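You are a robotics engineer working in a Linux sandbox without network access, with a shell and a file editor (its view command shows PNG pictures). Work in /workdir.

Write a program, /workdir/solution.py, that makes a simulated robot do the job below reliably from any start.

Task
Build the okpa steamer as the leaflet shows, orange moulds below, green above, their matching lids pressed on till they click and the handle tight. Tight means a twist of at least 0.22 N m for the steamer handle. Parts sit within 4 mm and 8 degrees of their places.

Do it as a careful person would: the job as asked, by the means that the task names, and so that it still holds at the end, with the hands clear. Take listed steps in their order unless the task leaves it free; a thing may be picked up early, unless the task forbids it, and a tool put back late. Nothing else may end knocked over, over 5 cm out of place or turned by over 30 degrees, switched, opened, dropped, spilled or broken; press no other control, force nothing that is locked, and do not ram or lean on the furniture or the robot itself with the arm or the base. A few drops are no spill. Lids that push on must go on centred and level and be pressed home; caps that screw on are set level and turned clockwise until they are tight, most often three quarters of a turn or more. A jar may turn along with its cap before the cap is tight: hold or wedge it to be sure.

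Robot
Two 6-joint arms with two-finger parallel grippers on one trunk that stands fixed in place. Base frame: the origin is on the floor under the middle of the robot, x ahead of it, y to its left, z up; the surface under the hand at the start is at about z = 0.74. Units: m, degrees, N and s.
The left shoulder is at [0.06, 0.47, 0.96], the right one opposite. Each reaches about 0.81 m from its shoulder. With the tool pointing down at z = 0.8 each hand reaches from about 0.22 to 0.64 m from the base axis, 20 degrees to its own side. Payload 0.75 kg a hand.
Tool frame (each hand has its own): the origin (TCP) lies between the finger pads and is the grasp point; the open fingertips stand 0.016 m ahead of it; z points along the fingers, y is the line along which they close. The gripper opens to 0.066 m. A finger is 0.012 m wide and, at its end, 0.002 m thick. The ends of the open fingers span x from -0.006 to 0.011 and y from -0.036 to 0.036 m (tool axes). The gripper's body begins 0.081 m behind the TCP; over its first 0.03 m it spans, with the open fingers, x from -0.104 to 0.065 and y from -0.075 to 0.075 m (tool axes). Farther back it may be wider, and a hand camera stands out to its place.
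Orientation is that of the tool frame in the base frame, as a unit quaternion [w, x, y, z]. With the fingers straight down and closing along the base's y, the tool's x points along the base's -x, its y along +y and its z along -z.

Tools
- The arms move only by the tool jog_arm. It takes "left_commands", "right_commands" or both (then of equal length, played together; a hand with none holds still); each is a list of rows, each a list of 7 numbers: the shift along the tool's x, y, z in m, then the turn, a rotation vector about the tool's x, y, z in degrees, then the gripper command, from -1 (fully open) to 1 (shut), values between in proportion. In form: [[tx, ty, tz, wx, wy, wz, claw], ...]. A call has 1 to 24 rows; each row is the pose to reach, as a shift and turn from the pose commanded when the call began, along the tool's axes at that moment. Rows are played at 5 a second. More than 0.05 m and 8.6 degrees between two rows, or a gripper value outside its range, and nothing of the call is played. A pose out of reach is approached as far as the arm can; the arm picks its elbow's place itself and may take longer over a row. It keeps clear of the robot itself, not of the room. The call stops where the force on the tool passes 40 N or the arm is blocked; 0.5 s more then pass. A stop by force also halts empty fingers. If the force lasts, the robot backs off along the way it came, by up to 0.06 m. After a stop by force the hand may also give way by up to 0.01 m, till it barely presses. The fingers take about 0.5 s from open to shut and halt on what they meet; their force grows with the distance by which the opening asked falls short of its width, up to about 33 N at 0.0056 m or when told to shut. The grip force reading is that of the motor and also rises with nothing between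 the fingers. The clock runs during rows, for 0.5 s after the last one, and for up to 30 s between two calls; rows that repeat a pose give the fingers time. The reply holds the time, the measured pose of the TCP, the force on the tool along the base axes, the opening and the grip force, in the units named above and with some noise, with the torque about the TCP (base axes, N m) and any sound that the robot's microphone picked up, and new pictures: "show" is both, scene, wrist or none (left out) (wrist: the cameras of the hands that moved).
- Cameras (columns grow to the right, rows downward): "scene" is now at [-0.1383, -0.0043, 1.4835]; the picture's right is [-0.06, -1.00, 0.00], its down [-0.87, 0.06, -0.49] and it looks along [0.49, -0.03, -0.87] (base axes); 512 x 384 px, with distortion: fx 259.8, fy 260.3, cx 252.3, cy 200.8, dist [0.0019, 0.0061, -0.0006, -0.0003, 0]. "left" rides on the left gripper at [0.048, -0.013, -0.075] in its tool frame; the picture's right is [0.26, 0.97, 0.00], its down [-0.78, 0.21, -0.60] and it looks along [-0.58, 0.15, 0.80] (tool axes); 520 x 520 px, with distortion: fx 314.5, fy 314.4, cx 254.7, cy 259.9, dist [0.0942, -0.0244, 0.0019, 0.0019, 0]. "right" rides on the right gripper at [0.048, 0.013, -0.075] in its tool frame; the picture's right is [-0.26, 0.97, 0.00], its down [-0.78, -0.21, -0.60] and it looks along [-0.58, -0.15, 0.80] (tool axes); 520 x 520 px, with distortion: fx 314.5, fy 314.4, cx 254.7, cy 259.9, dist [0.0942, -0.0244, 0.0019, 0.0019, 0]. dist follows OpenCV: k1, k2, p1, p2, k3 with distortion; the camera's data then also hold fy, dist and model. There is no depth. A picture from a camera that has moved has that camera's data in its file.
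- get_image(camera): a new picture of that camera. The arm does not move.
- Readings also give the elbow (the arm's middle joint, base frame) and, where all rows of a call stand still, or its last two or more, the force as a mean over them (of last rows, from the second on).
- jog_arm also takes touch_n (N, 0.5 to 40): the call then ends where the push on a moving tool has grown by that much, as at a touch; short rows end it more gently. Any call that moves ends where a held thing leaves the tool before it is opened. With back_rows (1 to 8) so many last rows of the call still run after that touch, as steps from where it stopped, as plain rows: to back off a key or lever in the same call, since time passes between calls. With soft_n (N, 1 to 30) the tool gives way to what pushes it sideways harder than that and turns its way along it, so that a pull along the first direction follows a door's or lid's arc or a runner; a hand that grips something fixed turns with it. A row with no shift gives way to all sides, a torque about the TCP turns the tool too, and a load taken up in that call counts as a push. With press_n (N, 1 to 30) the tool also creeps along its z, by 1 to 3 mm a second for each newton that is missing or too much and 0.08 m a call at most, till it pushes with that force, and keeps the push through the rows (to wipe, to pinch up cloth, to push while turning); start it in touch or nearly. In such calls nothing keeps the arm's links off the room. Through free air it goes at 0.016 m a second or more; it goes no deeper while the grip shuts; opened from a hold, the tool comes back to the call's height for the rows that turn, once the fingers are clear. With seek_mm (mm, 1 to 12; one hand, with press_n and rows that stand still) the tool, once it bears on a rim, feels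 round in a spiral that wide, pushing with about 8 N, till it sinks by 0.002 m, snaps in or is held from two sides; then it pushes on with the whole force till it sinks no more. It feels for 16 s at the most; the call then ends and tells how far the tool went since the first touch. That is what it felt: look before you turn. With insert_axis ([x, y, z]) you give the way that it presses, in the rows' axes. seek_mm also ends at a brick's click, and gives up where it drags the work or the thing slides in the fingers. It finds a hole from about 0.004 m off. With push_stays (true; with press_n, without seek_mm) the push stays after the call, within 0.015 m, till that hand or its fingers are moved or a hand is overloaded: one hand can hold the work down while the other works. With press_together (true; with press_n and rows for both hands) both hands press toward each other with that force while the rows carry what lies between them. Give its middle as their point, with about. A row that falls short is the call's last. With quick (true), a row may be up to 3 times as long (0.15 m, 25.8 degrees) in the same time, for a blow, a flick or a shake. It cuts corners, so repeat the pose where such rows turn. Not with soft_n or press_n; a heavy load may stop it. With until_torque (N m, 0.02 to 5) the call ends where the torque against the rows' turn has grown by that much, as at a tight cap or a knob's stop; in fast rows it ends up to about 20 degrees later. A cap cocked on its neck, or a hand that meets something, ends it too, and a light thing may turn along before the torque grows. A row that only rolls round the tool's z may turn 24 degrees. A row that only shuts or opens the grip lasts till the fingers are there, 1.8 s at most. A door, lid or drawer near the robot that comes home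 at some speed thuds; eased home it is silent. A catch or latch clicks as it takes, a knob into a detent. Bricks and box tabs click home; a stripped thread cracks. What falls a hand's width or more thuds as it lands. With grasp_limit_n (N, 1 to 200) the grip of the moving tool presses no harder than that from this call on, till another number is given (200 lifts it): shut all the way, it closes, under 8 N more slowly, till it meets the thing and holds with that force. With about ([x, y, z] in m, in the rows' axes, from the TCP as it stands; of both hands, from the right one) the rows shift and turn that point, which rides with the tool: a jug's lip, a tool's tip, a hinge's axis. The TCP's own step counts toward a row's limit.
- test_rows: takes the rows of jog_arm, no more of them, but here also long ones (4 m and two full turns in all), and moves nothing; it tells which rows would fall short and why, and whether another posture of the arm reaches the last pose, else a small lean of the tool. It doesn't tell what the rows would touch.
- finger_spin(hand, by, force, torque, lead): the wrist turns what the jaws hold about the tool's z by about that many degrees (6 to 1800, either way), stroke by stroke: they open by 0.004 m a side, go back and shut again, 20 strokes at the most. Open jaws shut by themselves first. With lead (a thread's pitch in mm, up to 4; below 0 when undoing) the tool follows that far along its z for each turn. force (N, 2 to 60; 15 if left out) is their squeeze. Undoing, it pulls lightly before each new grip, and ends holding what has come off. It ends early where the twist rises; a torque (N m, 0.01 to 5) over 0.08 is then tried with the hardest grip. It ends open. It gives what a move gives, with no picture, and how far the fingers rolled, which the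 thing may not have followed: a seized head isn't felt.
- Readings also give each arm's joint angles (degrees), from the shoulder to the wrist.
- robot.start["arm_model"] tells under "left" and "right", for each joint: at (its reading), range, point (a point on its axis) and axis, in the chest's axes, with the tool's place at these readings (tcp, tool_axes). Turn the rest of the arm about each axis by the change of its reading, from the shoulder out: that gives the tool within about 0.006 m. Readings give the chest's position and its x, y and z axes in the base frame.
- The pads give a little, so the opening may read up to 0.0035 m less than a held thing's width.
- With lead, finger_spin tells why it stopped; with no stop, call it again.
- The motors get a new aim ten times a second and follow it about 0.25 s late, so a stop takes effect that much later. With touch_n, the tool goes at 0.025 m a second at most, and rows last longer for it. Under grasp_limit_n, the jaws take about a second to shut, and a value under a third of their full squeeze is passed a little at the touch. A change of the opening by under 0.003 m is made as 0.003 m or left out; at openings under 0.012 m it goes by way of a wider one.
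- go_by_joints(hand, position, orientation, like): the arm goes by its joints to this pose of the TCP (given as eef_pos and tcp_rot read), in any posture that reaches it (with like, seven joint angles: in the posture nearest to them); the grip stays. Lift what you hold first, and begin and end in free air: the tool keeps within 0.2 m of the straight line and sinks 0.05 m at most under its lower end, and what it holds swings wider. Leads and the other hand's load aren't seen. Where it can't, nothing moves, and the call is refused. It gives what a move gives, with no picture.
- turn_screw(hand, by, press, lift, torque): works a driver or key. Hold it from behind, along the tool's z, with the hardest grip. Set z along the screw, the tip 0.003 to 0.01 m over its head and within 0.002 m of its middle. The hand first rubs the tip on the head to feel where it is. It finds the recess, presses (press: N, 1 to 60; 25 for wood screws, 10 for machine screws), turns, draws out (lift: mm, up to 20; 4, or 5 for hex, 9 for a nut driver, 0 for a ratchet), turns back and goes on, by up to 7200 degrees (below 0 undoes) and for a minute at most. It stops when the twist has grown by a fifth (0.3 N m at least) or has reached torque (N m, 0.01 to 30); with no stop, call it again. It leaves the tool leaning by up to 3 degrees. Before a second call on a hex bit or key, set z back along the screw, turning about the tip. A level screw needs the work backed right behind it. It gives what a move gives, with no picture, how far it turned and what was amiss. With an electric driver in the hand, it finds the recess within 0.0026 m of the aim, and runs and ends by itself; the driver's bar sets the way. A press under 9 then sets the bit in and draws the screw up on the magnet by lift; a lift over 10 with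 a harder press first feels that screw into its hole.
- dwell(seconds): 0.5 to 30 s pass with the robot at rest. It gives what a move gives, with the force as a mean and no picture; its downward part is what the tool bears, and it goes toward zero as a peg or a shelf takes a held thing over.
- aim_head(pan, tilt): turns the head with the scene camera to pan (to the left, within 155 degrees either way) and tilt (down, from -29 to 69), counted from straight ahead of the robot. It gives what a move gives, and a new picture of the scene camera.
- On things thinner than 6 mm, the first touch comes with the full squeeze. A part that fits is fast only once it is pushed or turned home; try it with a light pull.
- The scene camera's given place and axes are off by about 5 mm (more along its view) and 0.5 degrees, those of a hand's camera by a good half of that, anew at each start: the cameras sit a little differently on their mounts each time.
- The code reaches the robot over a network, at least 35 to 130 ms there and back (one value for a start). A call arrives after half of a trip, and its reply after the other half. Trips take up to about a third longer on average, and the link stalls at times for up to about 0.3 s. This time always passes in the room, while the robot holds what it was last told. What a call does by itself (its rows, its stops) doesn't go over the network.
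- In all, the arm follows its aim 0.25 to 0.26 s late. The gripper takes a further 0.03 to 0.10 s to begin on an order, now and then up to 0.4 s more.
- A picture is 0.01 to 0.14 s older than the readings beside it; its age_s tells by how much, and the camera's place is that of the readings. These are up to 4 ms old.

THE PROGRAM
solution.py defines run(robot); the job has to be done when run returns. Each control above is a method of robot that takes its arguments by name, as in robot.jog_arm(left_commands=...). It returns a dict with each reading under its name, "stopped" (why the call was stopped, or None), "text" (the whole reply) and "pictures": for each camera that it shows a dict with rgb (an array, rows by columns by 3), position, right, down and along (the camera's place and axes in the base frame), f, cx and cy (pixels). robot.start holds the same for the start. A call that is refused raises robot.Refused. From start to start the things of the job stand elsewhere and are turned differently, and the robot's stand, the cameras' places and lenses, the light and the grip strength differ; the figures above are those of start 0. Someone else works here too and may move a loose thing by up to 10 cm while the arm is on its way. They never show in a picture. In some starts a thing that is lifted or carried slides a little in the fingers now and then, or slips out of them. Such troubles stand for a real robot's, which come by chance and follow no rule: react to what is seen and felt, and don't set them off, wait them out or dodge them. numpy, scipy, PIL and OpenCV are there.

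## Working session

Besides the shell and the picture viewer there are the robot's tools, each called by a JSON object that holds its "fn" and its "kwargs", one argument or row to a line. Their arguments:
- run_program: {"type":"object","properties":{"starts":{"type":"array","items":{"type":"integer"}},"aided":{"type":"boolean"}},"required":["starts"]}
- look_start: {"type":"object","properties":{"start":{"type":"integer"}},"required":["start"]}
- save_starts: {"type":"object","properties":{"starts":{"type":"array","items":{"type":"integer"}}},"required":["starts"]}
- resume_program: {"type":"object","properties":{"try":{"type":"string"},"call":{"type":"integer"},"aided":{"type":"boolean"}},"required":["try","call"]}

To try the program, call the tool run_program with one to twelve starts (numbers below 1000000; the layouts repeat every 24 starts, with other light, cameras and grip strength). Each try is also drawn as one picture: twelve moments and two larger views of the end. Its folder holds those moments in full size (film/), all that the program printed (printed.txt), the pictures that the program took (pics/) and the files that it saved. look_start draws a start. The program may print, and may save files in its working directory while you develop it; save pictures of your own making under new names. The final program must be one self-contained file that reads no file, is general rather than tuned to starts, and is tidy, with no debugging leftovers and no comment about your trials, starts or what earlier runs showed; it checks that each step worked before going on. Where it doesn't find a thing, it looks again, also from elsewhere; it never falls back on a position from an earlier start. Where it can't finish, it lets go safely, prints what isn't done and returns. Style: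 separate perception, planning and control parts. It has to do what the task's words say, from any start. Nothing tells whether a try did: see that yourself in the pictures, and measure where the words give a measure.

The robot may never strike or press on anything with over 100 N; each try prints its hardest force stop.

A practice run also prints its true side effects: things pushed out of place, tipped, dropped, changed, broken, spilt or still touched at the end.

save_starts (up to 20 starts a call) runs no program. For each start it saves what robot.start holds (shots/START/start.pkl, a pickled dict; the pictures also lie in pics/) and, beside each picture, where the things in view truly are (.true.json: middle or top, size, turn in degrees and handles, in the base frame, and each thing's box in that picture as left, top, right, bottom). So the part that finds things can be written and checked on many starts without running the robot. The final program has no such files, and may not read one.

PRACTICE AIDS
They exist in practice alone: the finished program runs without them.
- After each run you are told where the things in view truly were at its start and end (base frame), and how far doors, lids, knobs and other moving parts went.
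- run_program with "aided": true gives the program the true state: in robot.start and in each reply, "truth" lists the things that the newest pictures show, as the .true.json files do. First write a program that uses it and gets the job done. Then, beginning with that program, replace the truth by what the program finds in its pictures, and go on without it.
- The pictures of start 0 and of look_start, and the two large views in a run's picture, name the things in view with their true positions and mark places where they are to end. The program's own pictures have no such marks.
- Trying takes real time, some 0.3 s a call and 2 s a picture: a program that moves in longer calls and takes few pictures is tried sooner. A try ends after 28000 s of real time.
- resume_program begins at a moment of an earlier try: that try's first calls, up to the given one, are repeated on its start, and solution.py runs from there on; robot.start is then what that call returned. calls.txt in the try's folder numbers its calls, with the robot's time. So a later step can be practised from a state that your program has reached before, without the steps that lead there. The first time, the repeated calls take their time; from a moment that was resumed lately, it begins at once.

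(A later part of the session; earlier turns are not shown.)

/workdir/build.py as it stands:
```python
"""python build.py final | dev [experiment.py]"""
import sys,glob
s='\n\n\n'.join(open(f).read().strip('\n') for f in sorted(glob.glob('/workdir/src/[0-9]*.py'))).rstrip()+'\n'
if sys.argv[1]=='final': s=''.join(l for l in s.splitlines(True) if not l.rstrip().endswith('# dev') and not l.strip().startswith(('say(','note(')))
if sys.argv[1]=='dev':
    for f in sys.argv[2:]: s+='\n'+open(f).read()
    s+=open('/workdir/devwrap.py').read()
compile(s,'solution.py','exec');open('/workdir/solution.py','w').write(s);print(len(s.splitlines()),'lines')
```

```bash
cd /workdir && grep -E "SETBACK|STOPPED" runs/031*/say.txt | cut -c1-200; cat t31.py; cat t30.py
```

```text
runs/031_start264/say.txt:#307 SETBACK Setback('the green mould is not where it was')
runs/031_start265/say.txt:#82 SETBACK Setback('the orange mould is not in the grip')
runs/031_start265/say.txt:#92 SETBACK Setback('the orange mould is not where it was')
runs/031_start269/say.txt:#515 STOPPED right ['stopped in row 6 (right hand): the held thing left the tool; the commanded pose is now the measured one', 'stopped in row 6 (right hand): the held thing 
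runs/031_start269/say.txt:#515 SETBACK Setback('the arm was stopped')
runs/031_start272/say.txt:#61 SETBACK Setback('the tier is not where it was')
runs/031_start274/say.txt:#306 STOPPED right ['stopped in row 6 (right hand): the held thing left the tool; the commanded pose is now the measured one', 'stopped in row 6 (right hand): the held thing 
runs/031_start274/say.txt:#306 SETBACK Setback('the arm was stopped')
runs/031_start275/say.txt:#88 SETBACK Setback('the orange mould is not where it was')
# per-stroke changes of seated moulds relative to tier, and steamer movement
from lib import *
H={'orange':[],'green':[]};rows=[]
for pre in sys.argv[1:]:
  for d in sorted(glob.glob(f'runs/{pre}*')):
    if not os.path.exists(d+'/log.pkl'): continue
    log,notes=pickle.load(open(d+'/log.pkl','rb'));S=open(d+'/say.txt').read().split('\n')
    num=lambda l:int(l.split()[0][1:])
    s0=[num(l) for l in S if l.startswith('#') and ' stroke' in l]
    if not s0: continue
    last={};pc=None;pi=0
    for i,(n,k,r) in enumerate(log):
        if i<s0[0] or not(isinstance(r,dict) and r.get('pictures') and r.get('truth')): continue
        T=r['truth'];dys=[]
        for col,z in(('orange',.786),('green',.861)):
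            tier=[t for t in T if t['name']=='steamer tier' and abs(t['centre'][2]-z)<.003]
            if not tier: continue
            c=np.array(tier[0]['centre']);y=tier[0]['yaw']
            for t in T:
                v=np.array(t['centre'])-c
                if t['name']==col+' mould' and 0.045<norm(v[:2])<.07 and v[2]<.012:
                    h=int(round((np.arctan2(v[1],v[0])/DEG-y-90)/120))%3;rel=t['yaw']-y
                    o=last.get((col,h));last[col,h]=rel
                    if o is not None: H[col].append(abs(wrap(rel-o,360)));dys.append(int(wrap(rel-o,360)))
        if pc is not None and dys: rows.append((d[5:],pi,i,dys,np.round((c-pc)[:2]/MM).astype(int).tolist()))
        pc=c;pi=i
for c,v in H.items(): print(c,np.bincount(np.clip(v,0,12).astype(int)))
for r in rows:
    if np.abs(r[3]).max()>=5: print(*r)
import collections
by=collections.defaultdict(list)
for r in rows: by[r[0]].append(np.abs(r[3]).mean())
print({k[-3:]:round(float(np.mean(v)),1) for k,v in by.items()})
# sudden changes of seated moulds relative to their tier
from lib import *
tot={}
for pre in sys.argv[1:]:
  for d in sorted(glob.glob(f'runs/{pre}*')):
    if not os.path.exists(d+'/log.pkl'): continue
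    log,notes=pickle.load(open(d+'/log.pkl','rb'));S=open(d+'/say.txt').read().split('\n')
    num=lambda l:int(l.split()[0][1:])
    ph=[(num(l),' '.join(l.split()[2:4]) if '=====' in l else 'TIGHT' if ' stroke' in l else 'align') for l in S if l.startswith('#') and ('=====' in l or ' stroke' in l or ' twist ' in l)]
    last={};out=[]
    for i,(n,k,r) in enumerate(log):
        if not(isinstance(r,dict) and r.get('pictures') and r.get('truth')): continue
        T=r['truth'];phase=([p for j,p in ph if j<i] or ['-'])[-1]
        for col,z in(('orange',.786),('green',.861)):
            tier=[t for t in T if t['name']=='steamer tier' and abs(t['centre'][2]-z)<.003]
            if not tier: continue
            c=np.array(tier[0]['centre']);y=tier[0]['yaw']
            for t in T:
                v=np.array(t['centre'])-c
                if t['name']==col+' mould' and 0.045<norm(v[:2])<.07 and v[2]<.012:
                    h=int(round((np.arctan2(v[1],v[0])/DEG-y-90)/120))%3;rel=t['yaw']-y
                    o=last.get((col,h));last[col,h]=(rel,i,r['time_s'],t['tilt'],phase)
                    if o and o[3]<3:
                        dy=wrap(rel-o[0],360)
                        if abs(dy)>8 or t['tilt']>3: out.append('%s%d #%d-%d %s dy%d t%d'%(col[0],h,o[1],i,phase.replace(' left','').replace(' right',''),dy,t['tilt']))
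    print(d[5:],out)
```

```bash
cd /workdir && python build.py final && wc -l solution.py && python -m py_compile solution.py && grep -nE "say\(|note\(|# dev|truth|open\(|imwrite|pickle|json" solution.py | head -20
```

```text
2306 lines
2306 solution.py
```

```bash
cd /workdir && sed -n 1,620p solution.py
```

```text
"""Build the okpa steamer with two arms.

The file has five sections: geometry and models, perception, planning, control, and the job itself.
Lengths are in metres and angles in radians, except in the tables of part sizes (millimetres).
A pose is a 4 x 4 matrix.  A part's own frame has its origin in the middle of its bottom and z up its axis.
"""
import copy
import itertools
from collections import Counter
from functools import lru_cache

import cv2
import numpy as np
from scipy.spatial.transform import Rotation

# ======================================================================================================
# Geometry and models
# ======================================================================================================

MM = 1e-3
DEG = np.pi / 180
UP = np.array([0.0, 0.0, 1.0])
TABLE = 0.74
NEAREST_PART = 0.24  # parts lie farther ahead than this
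SURE_TABLE = 0.29  # and from here on there is table under them
BOARD = 0.009
WALL = -0.70  # the y up to which the wall on the table's right leaves room
SIDES = ("left", "right")


def opposite(side):
    return SIDES[side == "left"]


def norm(v):
    return float(np.linalg.norm(v))


def unit(v):
    return v / np.maximum(np.linalg.norm(v, axis=-1, keepdims=True), 1e-12)


def wrap(angle, period=2 * np.pi):
    return (angle + period / 2) % period - period / 2


def skew(v):
    return np.array([[0, -v[2], v[1]], [v[2], 0, -v[0]], [-v[1], v[0], 0.0]])


def rot(vector):
    return cv2.Rodrigues(np.array(vector, float))[0]


def rotvec(R):
    return Rotation.from_matrix(R).as_rotvec()


def rot_y(a):
    c, s = np.cos(a), np.sin(a)
    return np.array([[c, 0, s], [0, 1.0, 0], [-s, 0, c]])


def rot_z(a):
    c, s = np.cos(a), np.sin(a)
    return np.array([[c, -s, 0], [s, c, 0], [0, 0, 1.0]])


def rot_between(a, b):
    """The smallest rotation that takes direction a to direction b."""
    axis = np.cross(a, b)
    angle = np.arctan2(norm(axis), a @ b)
    return rot(angle * unit(axis if norm(axis) > 1e-9 else np.cross(a, [0.6, 0.8, 0.1])))


def pose(R=np.eye(3), p=(0, 0, 0)):
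    T = np.eye(4)
    T[:3, :3], T[:3, 3] = R, p
    return T


def inverse(T):
    return pose(T[:3, :3].T, -T[:3, :3].T @ T[:3, 3])


def carry(T, points):
    return points @ T[:3, :3].T + T[:3, 3]


def nudge(T, step, turn=(0, 0, 0)):
    """T shifted, and turned about its own origin, both along the outer axes."""
    return pose(rot(turn) @ T[:3, :3], T[:3, 3] + step)


def raised(T, height):
    return nudge(T, UP * height)


def difference(A, B):
    """The shift and turn that nudge B into A."""
    return np.r_[A[:3, 3] - B[:3, 3], rotvec(A[:3, :3] @ B[:3, :3].T)]


def blend(A, B, share):
    d = difference(B, A) * share
    return nudge(A, d[:3], d[3:])


def tilt_of(T):
    return float(np.arccos(np.clip(T[2, 2], -1, 1)))


def yaw_of(T):
    return float(np.arctan2(T[1, 0] - T[0, 1], T[0, 0] + T[1, 1]))


def spread(shift, turn):
    """A covariance for a pose from the deviations of its position and its orientation."""
    return np.diag(np.r_[np.ones(3) * shift, np.ones(3) * turn] ** 2)


def turned(covariance, R):
    B = np.kron(np.eye(2), R)
    return B @ covariance @ B.T


def lever(arm):
    """How a shift and turn of a body moves a point of it, at the end of this arm."""
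    return np.block([[np.eye(3), -skew(arm)], [np.zeros((3, 3)), np.eye(3)]])


def leaning(yaw, lean):
    """A tool that points down, leaning its fingers out toward yaw, and closes along the level."""
    return rot_z(yaw) @ rot_y(-lean) @ np.diag([-1.0, 1.0, -1.0])


# ---- The arms ----------------------------------------------------------------------------------------

SHOULDER = {"left": np.array([0.06, 0.47, 0.96]), "right": np.array([0.06, -0.47, 0.96])}
UPPER_ARM = np.array([0.06, 0.0, 0.3])
UPPER_LENGTH, UPPER_BEND = np.hypot(0.06, 0.3), np.arctan2(0.06, 0.3)
FOREARM, HAND = 0.3, 0.2
JOINT_LOW = np.array([-80, -60, 28, -165, 6, -171]) * DEG
JOINT_HIGH = np.array([80, 69.5, 152, 165, 122, 171]) * DEG
TRUNK_FRONT = np.array(list(itertools.product([0.18], np.arange(-0.75, 0.76, 0.02), [0.79, 0.82, 0.85, 0.88])))
JOINT_SIGNS = {"left": np.array([-1, 1, 1, -1, 1, -1]), "right": np.ones(6)}


def forward(side, q):
    """The tool's pose at the joint angles q, and each joint's axis and a point on it."""
    R0 = rot_z(q[0])
    R1 = R0 @ rot_y(q[1])
    R2 = R1 @ rot_y(q[2])
    R3 = R2 @ rot_z(q[3])
    R5 = R3 @ rot_y(q[4]) @ rot_z(q[5])
    shoulder = SHOULDER[side]
    elbow = shoulder + R1 @ UPPER_ARM
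    wrist = elbow + FOREARM * R2[:, 2]
    axes = np.array([UP, R0[:, 1], R0[:, 1], R2[:, 2], R3[:, 1], R5[:, 2]])
    return pose(R5, wrist + HAND * R5[:, 2]), axes, np.array([shoulder, shoulder, elbow, wrist, wrist, wrist])


def jacobian(side, q, point):
    """How each joint shifts and turns a point that rides with the tool."""
    _, axes, points = forward(side, q)
    return np.vstack([np.cross(axes, point - points).T, axes.T])


def backward(side, T):
    """The joint angles, elbow up, that put the tool at T; None beyond the reach."""
    v = T[:3, 3] - HAND * T[:3, 2] - SHOULDER[side]
    c = (v @ v - UPPER_LENGTH ** 2 - FOREARM ** 2) / (2 * UPPER_LENGTH * FOREARM)
    if abs(c) > 1:
        return None
    bend = np.arccos(c)
    q0 = np.arctan2(v[1], v[0])
    q1 = np.arctan2(np.hypot(v[0], v[1]), v[2]) - UPPER_BEND
    q1 -= np.arctan2(FOREARM * np.sin(bend), UPPER_LENGTH + FOREARM * c)
    q2 = bend + UPPER_BEND
    M = (rot_z(q0) @ rot_y(q1 + q2)).T @ T[:3, :3]
    return np.array([q0, q1, q2, np.arctan2(M[1, 2], M[0, 2]), np.arccos(np.clip(M[2, 2], -1, 1)),
                     np.arctan2(M[2, 1], -M[2, 0])])


def read_joints(side, reply):
    """Joint angles from a reply, refined by its finer reading of the tool's pose."""
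    q = np.delete(reply[side + "_joint angles"], 2) * JOINT_SIGNS[side] * DEG
    w, x, y, z = reply[side + "_tcp_rot"]
    read = pose(Rotation.from_quat([x, y, z, w]).as_matrix(), reply[side + "_eef_pos"])
    weight = np.array([10, 10, 10, 1, 1, 1.0])
    A = np.vstack([jacobian(side, q, read[:3, 3]) * weight[:, None], np.eye(6)])
    b = np.r_[difference(read, forward(side, q)[0]) * weight, np.zeros(6)]
    return q + np.linalg.lstsq(A, b, rcond=None)[0]


# ---- The gripper -------------------------------------------------------------------------------------

FULL_OPENING = 0.066
CAMERA_MOUNT = {"left": pose(rot(np.array([-31.11, -24.0, 72.5]) * DEG), (0.0482, -0.0128, -0.0746)),
                "right": pose(rot(np.array([-25.64, -33.38, 100.87]) * DEG), (0.0482, 0.0128, -0.0746))}
# Blocks between two rectangles (z, x from, x to, y from, y to); a finger's y counts from its pad.
FINGER = ((16, -1.33, 8.66, 0.04, 1.69), (-45, -22.96, 20.77, 5.94, 28.53))
KNUCKLE = ((-38, -21, 26, 1, 27), (-78, -21, 26, 1, 27))
BODY = [((-77, -19, 19, -78, 78), (-102, -19, 19, -78, 78)),  # the fingers' rail
        ((-100, -32, 32, -42, 42), (-230, -36, 36, -46, 46)),  # motor and wrist
        ((-88, -105, -20, -23, 23), (-135, -105, -20, -23, 23))]  # the block on its back
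CAMERA_CASE = ((-70, 30, 63, 0, 26), (-100, 20, 66, 0, 26))
PAD = np.array([0.0035, 0.0, 0.010])  # the middle of the pads' tips, where things are held


def block(near, far, side=1, gap=0.0):
    corners = [(x, side * (y + gap / MM / 2), z) for z, x0, x1, y0, y1 in (near, far)
               for x, y in ((x0, y0), (x1, y0), (x1, y1), (x0, y1))]
    return np.array(corners) * MM


def finger_blocks(opening):
    return [block(*shape, side, opening) for shape in (FINGER, KNUCKLE) for side in (1, -1)]


def hand_blocks(side, opening):
    return finger_blocks(opening) + [block(*b) for b in BODY] + [block(*CAMERA_CASE, 1 if side == "right" else -1)]


# ---- The parts ---------------------------------------------------------------------------------------

def surface_points(outline, spacing=0.008):
    points = []
    for a, b in zip(outline[:-1], outline[1:]):
        for r, h in np.linspace(a, b, int(norm(b - a) / spacing) + 1, endpoint=False):
            angles = np.linspace(0, 2 * np.pi, int(2 * np.pi * r / max(spacing, r / 6)) + 4, endpoint=False)
            points.append(np.column_stack([r * np.cos(angles), r * np.sin(angles), h + 0 * angles]))
    points = np.vstack(points)
    return points[np.unique(np.round(points / (0.5 * spacing)), axis=0, return_index=True)[1]]


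class Shape:
    """A turned part.  Of its outline (radius, height), some corners show as rings and some walls as limbs."""

    def __init__(self, outline, rings, walls, holes=()):
        self.outline = np.array(outline, float) * MM
        self.rings, self.walls = rings, walls
        self.holes = np.array(holes).reshape(-1, 2) * MM
        self.radius, self.height = self.outline.max(axis=0)
        self.middle, self.surface = UP * self.height / 2, surface_points(self.outline)
        self.size = np.hypot(self.radius, self.height / 2)
        (r0, h0), (r1, h1) = self.outline[:-1].T, self.outline[1:].T
        h1 = np.where(h1 == h0, h0 + 1e-5, h1)
        self.slope = (r1 - r0) / (h1 - h0)
        self.base, self.low, self.high = r0 - self.slope * h0, np.minimum(h0, h1), np.maximum(h0, h1)

    def depth(self, eye, rays):
        """How far each ray from the eye goes till it meets the part."""
        start, rise = self.base + self.slope * eye[2], self.slope * rays[:, 2:]
        a = (rays[:, :2] ** 2).sum(axis=1, keepdims=True) - rise ** 2
        b = rays[:, :2] @ eye[:2, None] - start * rise
        square = b * b - a * (eye[:2] @ eye[:2] - start ** 2)
        root = np.sqrt(np.maximum(square, 0))
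        t = np.stack([-b - root, -b + root]) / np.where(a == 0, 1e-12, a)
        h = eye[2] + t * rays[:, 2:]
        hit = (square > 0) & (t > 0) & (h >= self.low) & (h <= self.high)
        for x, y in self.holes:
            hit &= np.hypot(eye[0] + t * rays[:, :1] - x, eye[1] + t * rays[:, 1:2] - y) > HOLE_RADIUS
        return np.where(hit, t, np.inf).min(axis=(0, 2))

    def contour(self, eye, step):
        """Points on the edges that the eye sees, their tangents, and on which side (if any) the part ends."""
        circles = [(0, 0, *self.outline[i]) for i in self.rings]
        circles += [(x, y, HOLE_RADIUS, PLATE) for x, y in self.holes]
        points, tangents = [], []
        for x, y, r, h in circles:
            a = np.linspace(0, 2 * np.pi, int(np.clip(2 * np.pi * r / step, 6, 110)), endpoint=False)
            points.append(np.column_stack([x + r * np.cos(a), y + r * np.sin(a), h + 0 * a]))
            tangents.append(np.column_stack([-np.sin(a), np.cos(a), 0 * a]))
        for i in self.walls:
            cosine = (self.base[i] + self.slope[i] * eye[2]) / max(np.hypot(*eye[:2]), 1e-9)
            count = int(np.clip(round((self.high[i] - self.low[i]) / step), 1, 30))
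            h = self.low[i] + (np.arange(count) + 0.5) / count * (self.high[i] - self.low[i])
            r = self.base[i] + self.slope[i] * h
            for sign in (1, -1) if abs(cosine) < 1 else ():
                a = np.arctan2(eye[1], eye[0]) + sign * np.arccos(cosine)
                points.append(np.column_stack([r * np.cos(a), r * np.sin(a), h]))
                tangents.append(np.tile([self.slope[i] * np.cos(a), self.slope[i] * np.sin(a), 1], (count, 1)))
        points, tangents = np.vstack(points), unit(np.vstack(tangents))
        sight = points - eye
        aside = 0.2 * MM * unit(np.cross(sight, tangents))
        beyond = self.depth(eye, unit(np.vstack([sight + aside, sight - aside]))).reshape(2, -1)
        seen = beyond.max(axis=0) > np.linalg.norm(sight, axis=1) - 1.2 * MM
        outward = np.isinf(beyond[0]) * 1.0 - np.isinf(beyond[1])
        return points[seen], tangents[seen], outward[seen]


class Fingers:
    """The two fingers as a shape that can be fitted to a picture."""

    def __init__(self, opening):
        self.blocks = finger_blocks(opening)[:2]
        self.middle, self.size = np.zeros(3), 0.1

    def contour(self, eye, _step):
        points, tangents, outward = [], [], []
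        for corners in self.blocks:
            sight = (corners - eye) @ rot_between(UP, unit(corners.mean(axis=0) - eye))
            hull = cv2.convexHull((sight[:, :2] / sight[:, 2:]).astype(np.float32), returnPoints=False)[:, 0]
            for a, b in np.sort([hull, np.roll(hull, 1)], axis=0).T:
                if a < 4:
                    share = np.linspace(0.3, 0.7, 3) if b < 4 else np.linspace(0.03, 0.7, 20)
                    edge = corners[b] - corners[a]
                    side = np.cross(corners[a] - eye, edge) @ (corners[a] - corners.mean(axis=0))
                    points += list(corners[a] + share[:, None] * edge)
                    tangents += [unit(edge)] * len(share)
                    outward += [np.sign(side)] * len(share)
        return np.array(points), np.array(tangents), np.array(outward)


HOLE_RADIUS, HOLE_CIRCLE, PLATE = 0.0257, 0.06, 0.0016
COLLAR, BEAD, PLUG = 0.034, 0.0219, 0.0068  # the heights at which the foot bears, and a mould and a lid rest
THREAD = 0.0065  # how far the handle is screwed down
FOOT = Shape([(0, 150), (3, 150), (3.75, 149), (3.75, 132), (4.9, 128.5), (4.9, 32), (13, 32), (13, 5.6),
              (88, 3.6), (88, 0), (0, 0)], rings=[1, 6, 7, 8], walls=[2, 4, 6])
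TIER = Shape([(5.35, 0), (5.35, 25), (13, 25), (13, 1.6), (95, 1.6), (95, 0), (5.35, 0)], rings=[1, 2, 3, 4],
             walls=[2], holes=[rot_z(k * 120 * DEG)[:2, 0] * HOLE_CIRCLE / MM for k in range(3)])
MOULD = Shape([(0, 3), (18.8, 3), (24.2, 23.9), (24.2, 48), (27.05, 48), (27.05, 22.9), (28.5, 22.9),
               (28.5, 21.9), (23.5, 21.9), (21.3, 0), (0, 0)], rings=[3, 4, 6, 7, 9], walls=[4, 8])
LID = Shape([(0, 24), (8, 24), (9, 23), (8, 11), (28, 9.8), (28, 6.8), (24, 6.8), (20, 0), (0, 0)],
            rings=[2, 3, 4, 5, 7], walls=[2, 6])
SPACER = Shape([(5.3, 0), (5.3, 50), (11, 50), (11, 0), (5.3, 0)], rings=[0, 1, 2, 3], walls=[2])
HANDLE = Shape([(0, 68.6), (13.6, 68.6), (17.5, 64.7), (17.5, 50.6), (11.3, 44.7), (8.4, 44.7), (11.5, 22.4),
                (11.5, 0), (0, 0)], rings=[1, 2, 3, 7], walls=[1, 2, 3, 5, 6])

# The room that the steamer will take up once its lower tier is filled, and once its upper one is.
HALF_STEAMER = Shape([(0, 81), (69, 81), (88, 70), (88, 36), (95, 36), (95, 0)], rings=[], walls=[])
FULL_STEAMER = Shape([(0, 156), (69, 156), (88, 145), (88, 111), (95, 111), (95, 0)], rings=[], walls=[])

# Each kind of part, in the leaflet's order: its shape, the tint that sets it off, and how many there are.
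KINDS = {"foot": (FOOT, None, 1), "tier": (TIER, None, 2),
         "orange mould": (MOULD, "orange", 3), "orange lid": (LID, "orange", 3), "spacer": (SPACER, None, 1),
         "green mould": (MOULD, "green", 3), "green lid": (LID, "green", 3), "handle": (HANDLE, "dark", 1)}


def spun_like(shape, T, like):
    """T turned about its own axis, as far as the shape looks the same, to lie nearest to like."""
    angle = yaw_of(inverse(T) @ like)
    if len(shape.holes):
        angle -= wrap(angle, 120 * DEG)
    return T @ pose(rot_z(angle))


def lowest(shape, T):
    return float(carry(T, shape.surface)[:, 2].min())


# ======================================================================================================
# Perception
# ======================================================================================================

def sample(image, u):
    u = u.astype(np.float32)
    return cv2.remap(image, u[..., 0], u[..., 1], cv2.INTER_LINEAR, borderMode=cv2.BORDER_REPLICATE)


def gradients(image):
    return cv2.Sobel(image, -1, 1, 0, scale=1 / 8), cv2.Sobel(image, -1, 0, 1, scale=1 / 8)


class View:
    """One picture with its lens.  It finds and fits shapes; poses are in the camera's frame."""

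    def __init__(self, picture):
        self.pixels = picture["rgb"]
        self.focal = np.array([picture["f"], picture.get("fy", picture["f"])])
        self.centre = np.array([picture["cx"], picture["cy"]])
        self.lens = picture.get("dist", np.zeros(5))
        self.free = np.zeros(self.pixels.shape[:2], np.uint8)
        self.free[3:-3, 3:-3] = 1

    @property
    @lru_cache(maxsize=2)
    def rgb(self):
        return cv2.GaussianBlur(self.pixels.astype(np.float32), (0, 0), 0.6)

    @property
    @lru_cache(maxsize=2)
    def blown(self):
        return cv2.erode((self.rgb.min(axis=2) > 246).astype(np.float32), np.ones((3, 3)))

    @property
    @lru_cache(maxsize=2)
    def tints(self):
        red, green, blue = cv2.split(np.log(self.rgb + 14))
        return {"orange": np.maximum(red - 0.6 * green - 0.4 * blue, 0),
                "green": np.maximum(green - np.maximum(red, blue), 0), "dark": -0.5 * np.maximum(red, green)}

    def project(self, P):
        k1, k2, p1, p2, k3 = self.lens
        x, y = np.clip(P[..., :2] / np.maximum(P[..., 2:], 1e-4), -1.5, 1.5).T
        r = np.minimum(x * x + y * y, 2.0)
        gain = 1 + r * (k1 + r * (k2 + r * k3))
        bent = [x * gain + 2 * p1 * x * y + p2 * (r + 2 * x * x), y * gain + p1 * (r + 2 * y * y) + 2 * p2 * x * y]
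        return np.array(bent).T * self.focal + self.centre

    def ray(self, pixel):
        flat = (pixel - self.centre) / self.focal
        for _ in range(5):
            flat = flat + (pixel - self.project(np.r_[flat, 1])) / self.focal
        return unit(np.r_[flat, 1])

    def shows(self, u):
        x, y = np.clip(np.round(u), 0, np.array(self.free.shape[::-1]) - 1).astype(int).T
        return self.free[y, x] > 0

    def hide(self, corners, margin=3):
        """Leave out what lies behind the convex body with these corners."""
        share = np.linspace(0, 1, 12)[:, None, None, None]
        P = (corners[:, None] * share + corners[None] * (1 - share)).reshape(-1, 3)
        P = P[(np.abs(P[:, :2]).max(axis=1) < 1.5 * P[:, 2])]
        if len(P):
            hull = cv2.convexHull(np.round(self.project(P)).astype(np.int32))
            cv2.fillConvexPoly(self.free, hull, 0)
            cv2.polylines(self.free, [hull], True, 0, 2 * margin)

    def outline(self, shape, T, others=(), pixels=5.0, whole=False):
        """The shape's edge points that should show, with their pixels, normals and outward sides.

        Each of the others is a shape, its pose, and whether it has the same tint.
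        """
        step = pixels * norm(carry(T, shape.middle)) / self.focal[0]
        X, tangents, outward = shape.contour(inverse(T)[:3, 3], step)
        P = carry(T, X)
        u = self.project(P)
        along = unit(self.project(P + 1e-4 * tangents @ T[:3, :3].T) - u)
        keep = (P[:, 2] > 0.02) & (self.shows(u) | whole)
        for other, place, alike in others:
            middle = carry(place, other.middle)
            near = keep & (np.linalg.norm(np.cross(unit(P), middle), axis=1) < other.size)
            if near.any():
                behind = other.depth(inverse(place)[:3, 3], unit(P[near]) @ place[:3, :3])
                keep[near] = behind > np.linalg.norm(P[near], axis=1) - 2 * MM
                outward[near] *= ~(alike & np.isfinite(behind))
        return X[keep], u[keep], (along[:, ::-1] * [-1, 1])[keep], outward[keep], keep.mean()

    @lru_cache(maxsize=4)
    def field(self, tint, blur):
        """Per pixel: the doubled direction of its edge, and the way in which the tint falls off."""
        gx, gy = gradients(cv2.GaussianBlur(self.rgb, (0, 0), 0.5 * blur))
        doubled = np.dstack([(gx * gx - gy * gy).sum(axis=2), 2 * (gx * gy).sum(axis=2)])
        doubled /= np.linalg.norm(doubled, axis=2, keepdims=True) + 45 / blur ** 2
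        falling = np.zeros_like(doubled)
        if tint:
            falling = -np.dstack(gradients(cv2.GaussianBlur(self.tints[tint], (0, 0), 0.5 * blur + 0.3)))
            falling /= np.linalg.norm(falling, axis=2, keepdims=True) + 0.05 / blur
        field = np.dstack([doubled, falling]) * self.free[..., None]
        return cv2.GaussianBlur(field.astype(np.float32), (0, 0), 0.6 * blur)

    def slide(self, shape, tint, T, reach, others=()):
        """Slide the outline over the picture by up to reach pixels: the best score and the pose there."""
        middle = carry(T, shape.middle)
        size = self.focal[0] * shape.size / norm(middle)
        blur = 1 if size < 30 else 2 if size < 70 else 3
        _, u, n, outward, _ = self.outline(shape, T, others, max(2.5, size / 9), whole=True)
        if len(u) < 8:
            return 0.0, T
        weights = np.column_stack([n[:, 0] ** 2 - n[:, 1] ** 2, 2 * n[:, 0] * n[:, 1], n * outward[:, None]])
        if tint:
            weights[:, :2] *= 0.25
        steps = np.arange(-(reach // blur), reach // blur + 1) * blur
        grid = np.stack(np.meshgrid(steps, steps), axis=-1).reshape(-1, 2)
        values = cv2.remap(self.field(tint, blur), (u[:, None] + grid).astype(np.float32), None, cv2.INTER_LINEAR)
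        score = np.einsum("igc,ic->g", values, weights.astype(np.float32))
        score /= np.abs(outward).sum() + 0.25 * len(u) + 3 if tint else len(u) + 3
        best = score.argmax()
        centre = u.mean(axis=0)
        return score[best], pose(rot_between(self.ray(centre), self.ray(centre + grid[best]))) @ T

    def tinted(self, shape, tint, T, others):
        """For points just inside the shape's outline, whether the picture has this tint there."""
        _, u, n, outward, _ = self.outline(shape, T, others, 2)
        inside = (u - 2.5 * n * outward[:, None])[outward != 0]
        faint = 0.08 + np.median(self.tints[tint])
        return list(sample(self.tints[tint], inside[None])[0] > faint) if len(inside) else []

    def edges(self, tint, u, n, outward, reach):
        """For each outline point, how far along its normal the likeliest edge lies, and how clear it is."""
        s = np.arange(-reach - 1.5, reach + 1.51, 0.5)
        line = u[:, None] + s[:, None] * n[:, None]
        lines = np.concatenate([line + k * (n[:, ::-1] * [-1, 1])[:, None] for k in (-1.5, 0, 1.5)])
        colour = sample(self.rgb, lines).reshape(3, len(u), -1, 3).mean(axis=0)
        change = np.linalg.norm(colour[:, 3:-1] - colour[:, 1:-3], axis=2)
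        before, peak, after = change[:, :-2], change[:, 1:-1], change[:, 2:]
        clear = np.where((peak >= before) & (peak > after), np.clip((peak - 2) / 10, 0, 1), 0)
        if tint:
            level = sample(self.tints[tint], lines).reshape(3, len(u), -1).mean(axis=0)
            fall = (level[:, :-6] - level[:, 6:]) * outward[:, None]
            clear *= np.where(outward[:, None] != 0, np.clip(fall / 0.12, 0, 1), 1)
        merit = clear * np.minimum(peak, 40) ** 0.35 * np.exp(-(s[3:-3] / reach) ** 2)
        i, j = np.arange(len(u)), merit.argmax(axis=1)
        a, b, c = before[i, j], peak[i, j], after[i, j]
        offset = s[3:-3][j] + 0.25 * (a - c) / np.minimum(a - 2 * b + c, -1e-6)
        return np.where(clear[i, j] > 0, offset, 0), clear[i, j]

    def fit(self, shape, tint, T, doubt, reaches, others=()):
        """Pull the outline onto the picture's edges, from T and within doubt (a covariance)."""
        first, prior = T, np.linalg.inv(doubt)
        size = self.focal[0] * shape.size / norm(carry(T, shape.middle))
        for reach in reaches:
            X, u, n, outward, share = self.outline(shape, T, others, np.clip(size / 12, 2, 5))
            if len(u) < 10:
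                return None
            offset, clear = self.edges(tint, u, n, outward, reach)
            found = u + offset[:, None] * n
            for scale in (0.45 * reach, 0.3 * reach, 0.25 * reach):
                P = carry(T, X)
                miss = ((found - self.project(P)) * n).sum(axis=1)
                G = np.column_stack([n, -(n * P[:, :2]).sum(axis=1) / P[:, 2]]) * self.focal[0] / P[:, 2:]
                J = np.hstack([G, np.cross(P - T[:3, 3], G)])
                weight = clear / (1 + (miss / scale) ** 2) / max(scale, 0.8) ** 2
                information, pull = J.T @ (J * weight[:, None]), J.T @ (weight * miss)
                step = np.linalg.solve(information + prior, pull + prior @ difference(first, T))
                T = nudge(T, step[:3], step[3:])
        match = np.minimum(2 * clear, 1) * np.exp(-(miss / (0.8 + size / 250)) ** 2)
        counts = 1.0 + (outward != 0) if tint else 1 - 0.7 * sample(self.blown, u[None])[0]
        covariance = np.linalg.inv(information + np.linalg.inv(spread(0.04, 30 * DEG)))
        remainder = covariance @ (pull - information @ step)
        return Fit(T, remainder, covariance, np.average(match, weights=counts), share)

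    def locate(self, shape, tint, T, doubt, others=()):
        """Fits of a shape that is expected at T, from as many poses as the doubt calls for."""
        distance = norm(carry(T, shape.middle))
        shift = np.sqrt(np.linalg.eigvalsh(doubt[:3, :3])[-1])
        reach = int(np.clip(3 * shift * self.focal[0] / distance + 8, 0, 75))
        own = np.sqrt(np.diag(turned(doubt, T[:3, :3].T))[3:])
        turns = [np.zeros(3)] + [rot_z(k * 60 * DEG)[0] * tilt for tilt in (7 * DEG, 20 * DEG) for k in range(6)
                                 if own[:2].max() > 0.4 * tilt]
        if len(shape.holes):
            turns += [UP * k * 10 * DEG for k in range(-5, 7) if 0 < abs(k * 10 * DEG) < 2.5 * own[2]]
        about = pose(p=shape.middle)
        starts = [self.slide(shape, tint, T @ about @ pose(rot(turn)) @ inverse(about), reach, others)
                  for turn in turns]
        starts = [start for _, start in sorted(starts, key=lambda s: -s[0])[:5]] + [T]
        doubt = 3 * doubt + spread(2 * MM, 2 * DEG)
        wide = np.clip(self.focal[0] * shape.size / distance / 8, 3, 9)
        fits = [self.fit(shape, tint, start, doubt, (wide, 0.7 * wide, 0.4 * wide + 1, 2.5, 2), others)
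                for start in starts]
        return list(filter(None, fits + [self.fit(shape, tint, T, doubt / 3, (3, 2.5, 2), others)]))


class Fit:
    """A fitted pose, with the share of the outline that matched (quality) and the share that showed.

    T plus remainder is what the picture alone says, and covariance is how sure that is.
    """

    def __init__(self, T, remainder, covariance, quality, share):
        self.T, self.remainder, self.covariance = T, remainder, covariance
        self.quality, self.share = quality, share

    def measurement(self, shape, camera, expected):
        """The difference from the expected pose and its covariance, in the frame that camera is given in."""
        distance = norm(self.T[:3, 3])
        sight = np.r_[self.T[:3, 3], 0, 0, 0]
        floor = spread(0.2 * MM + 0.002 * distance, 0.4 * DEG) + np.outer(sight, sight) * 0.006 ** 2
        seen = spun_like(shape, camera @ nudge(self.T, self.remainder[:3], self.remainder[3:]), expected)
        return difference(seen, expected), turned(2 * self.covariance + floor, camera[:3, :3])


def measure_mount(side, reply):
    """Where the hand's camera truly sits, from where the open fingers show in its picture."""
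    view, fingers = View(reply["pictures"][side]), Fingers(reply[side + "_grip_width"])
    nominal = inverse(CAMERA_MOUNT[side])
    fits = [view.fit(fingers, "dark", nudge(nominal, np.array([x, y, 0]) * 3 * MM), spread(5 * MM, 0.15 * DEG),
                     (30, 20, 12, 6, 3, 2)) for x, y in ((0, 0), (1, 1), (1, -1), (-1, 1), (-1, -1))]
    best = max(filter(None, fits), key=lambda fit: fit.quality)
    return inverse(best.T)


def resting_poses(shape, fallen=False):
    """How a shape may rest about the origin of a level top: as it was laid out, or else after a fall."""
    def lying(height, slope, count):
        return [pose(rot_z(2 * np.pi * k / count), UP * height) @ pose(rot_y(np.pi / 2 - slope * DEG))
                @ pose(p=-shape.middle) for k in range(count)]

    if shape is HANDLE:
        return [] if fallen else lying(0.0157, 7.3, 14) + [pose()]
    if not fallen:
        return [pose(rot_z(k * 15 * DEG)) for k in range(8 if shape is TIER else 1)]
    if shape is SPACER:
        return lying(shape.radius, 0, 14)
    if shape is MOULD:
        return lying(0.028, 0, 10) + [pose(rot_y(np.pi), UP * shape.height)]
    return lying(0.015, -55, 8) if shape is LID else []


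def dropped(shape, T):
    """How a part that is let go on its edge comes to rest."""
    if tilt_of(T) > 45 * DEG:
        return T
    return pose(rot_between(T[:3, 2], UP) @ T[:3, :3], np.r_[T[:2, 3], lowest(shape, T)])


def scan(view, camera, kind, rests, others=(), level=TABLE + BOARD / 2):
    """All the places at a level where this kind of part seems to rest: (score, pose), best first."""
    shape, tint, _ = KINDS[kind]
    back, spacing, found = inverse(camera), 0.07, []
    faint = 0.12 + np.median(view.tints[tint]) if tint else 0
    for x in np.arange(0.28, 0.8, spacing):
        for y in np.arange(-0.70, 0.71, spacing):
            middle = carry(back, np.array([x, y, level + 0.015]))
            u, reach = view.project(middle), int(0.62 * spacing * view.focal[0] / norm(middle))
            column, row = np.maximum(u - reach, 0).astype(int)
            window = np.s_[row:max(int(u[1]) + reach, 0), column:max(int(u[0]) + reach, 0)]
            tinted = view.free[window] > 0
            if tint:
                tinted &= view.tints[tint][window] > faint
            if not 0.05 < middle[2] or reach > 90 or reach < 26 * (shape.size < 0.03) or not tinted.any():
                continue
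            tries = [(*view.slide(shape, tint, back @ pose(p=(x, y, level)) @ rest, reach), rest) for rest in rests]
            score, T, rest = max(tries, key=lambda t: t[0])
            sight = carry(camera @ T, shape.middle) - camera[:3, 3]
            offset = carry(rest, shape.middle)
            place = camera[:3, 3] + sight * (level + offset[2] - camera[2, 3]) / sight[2] - offset
```

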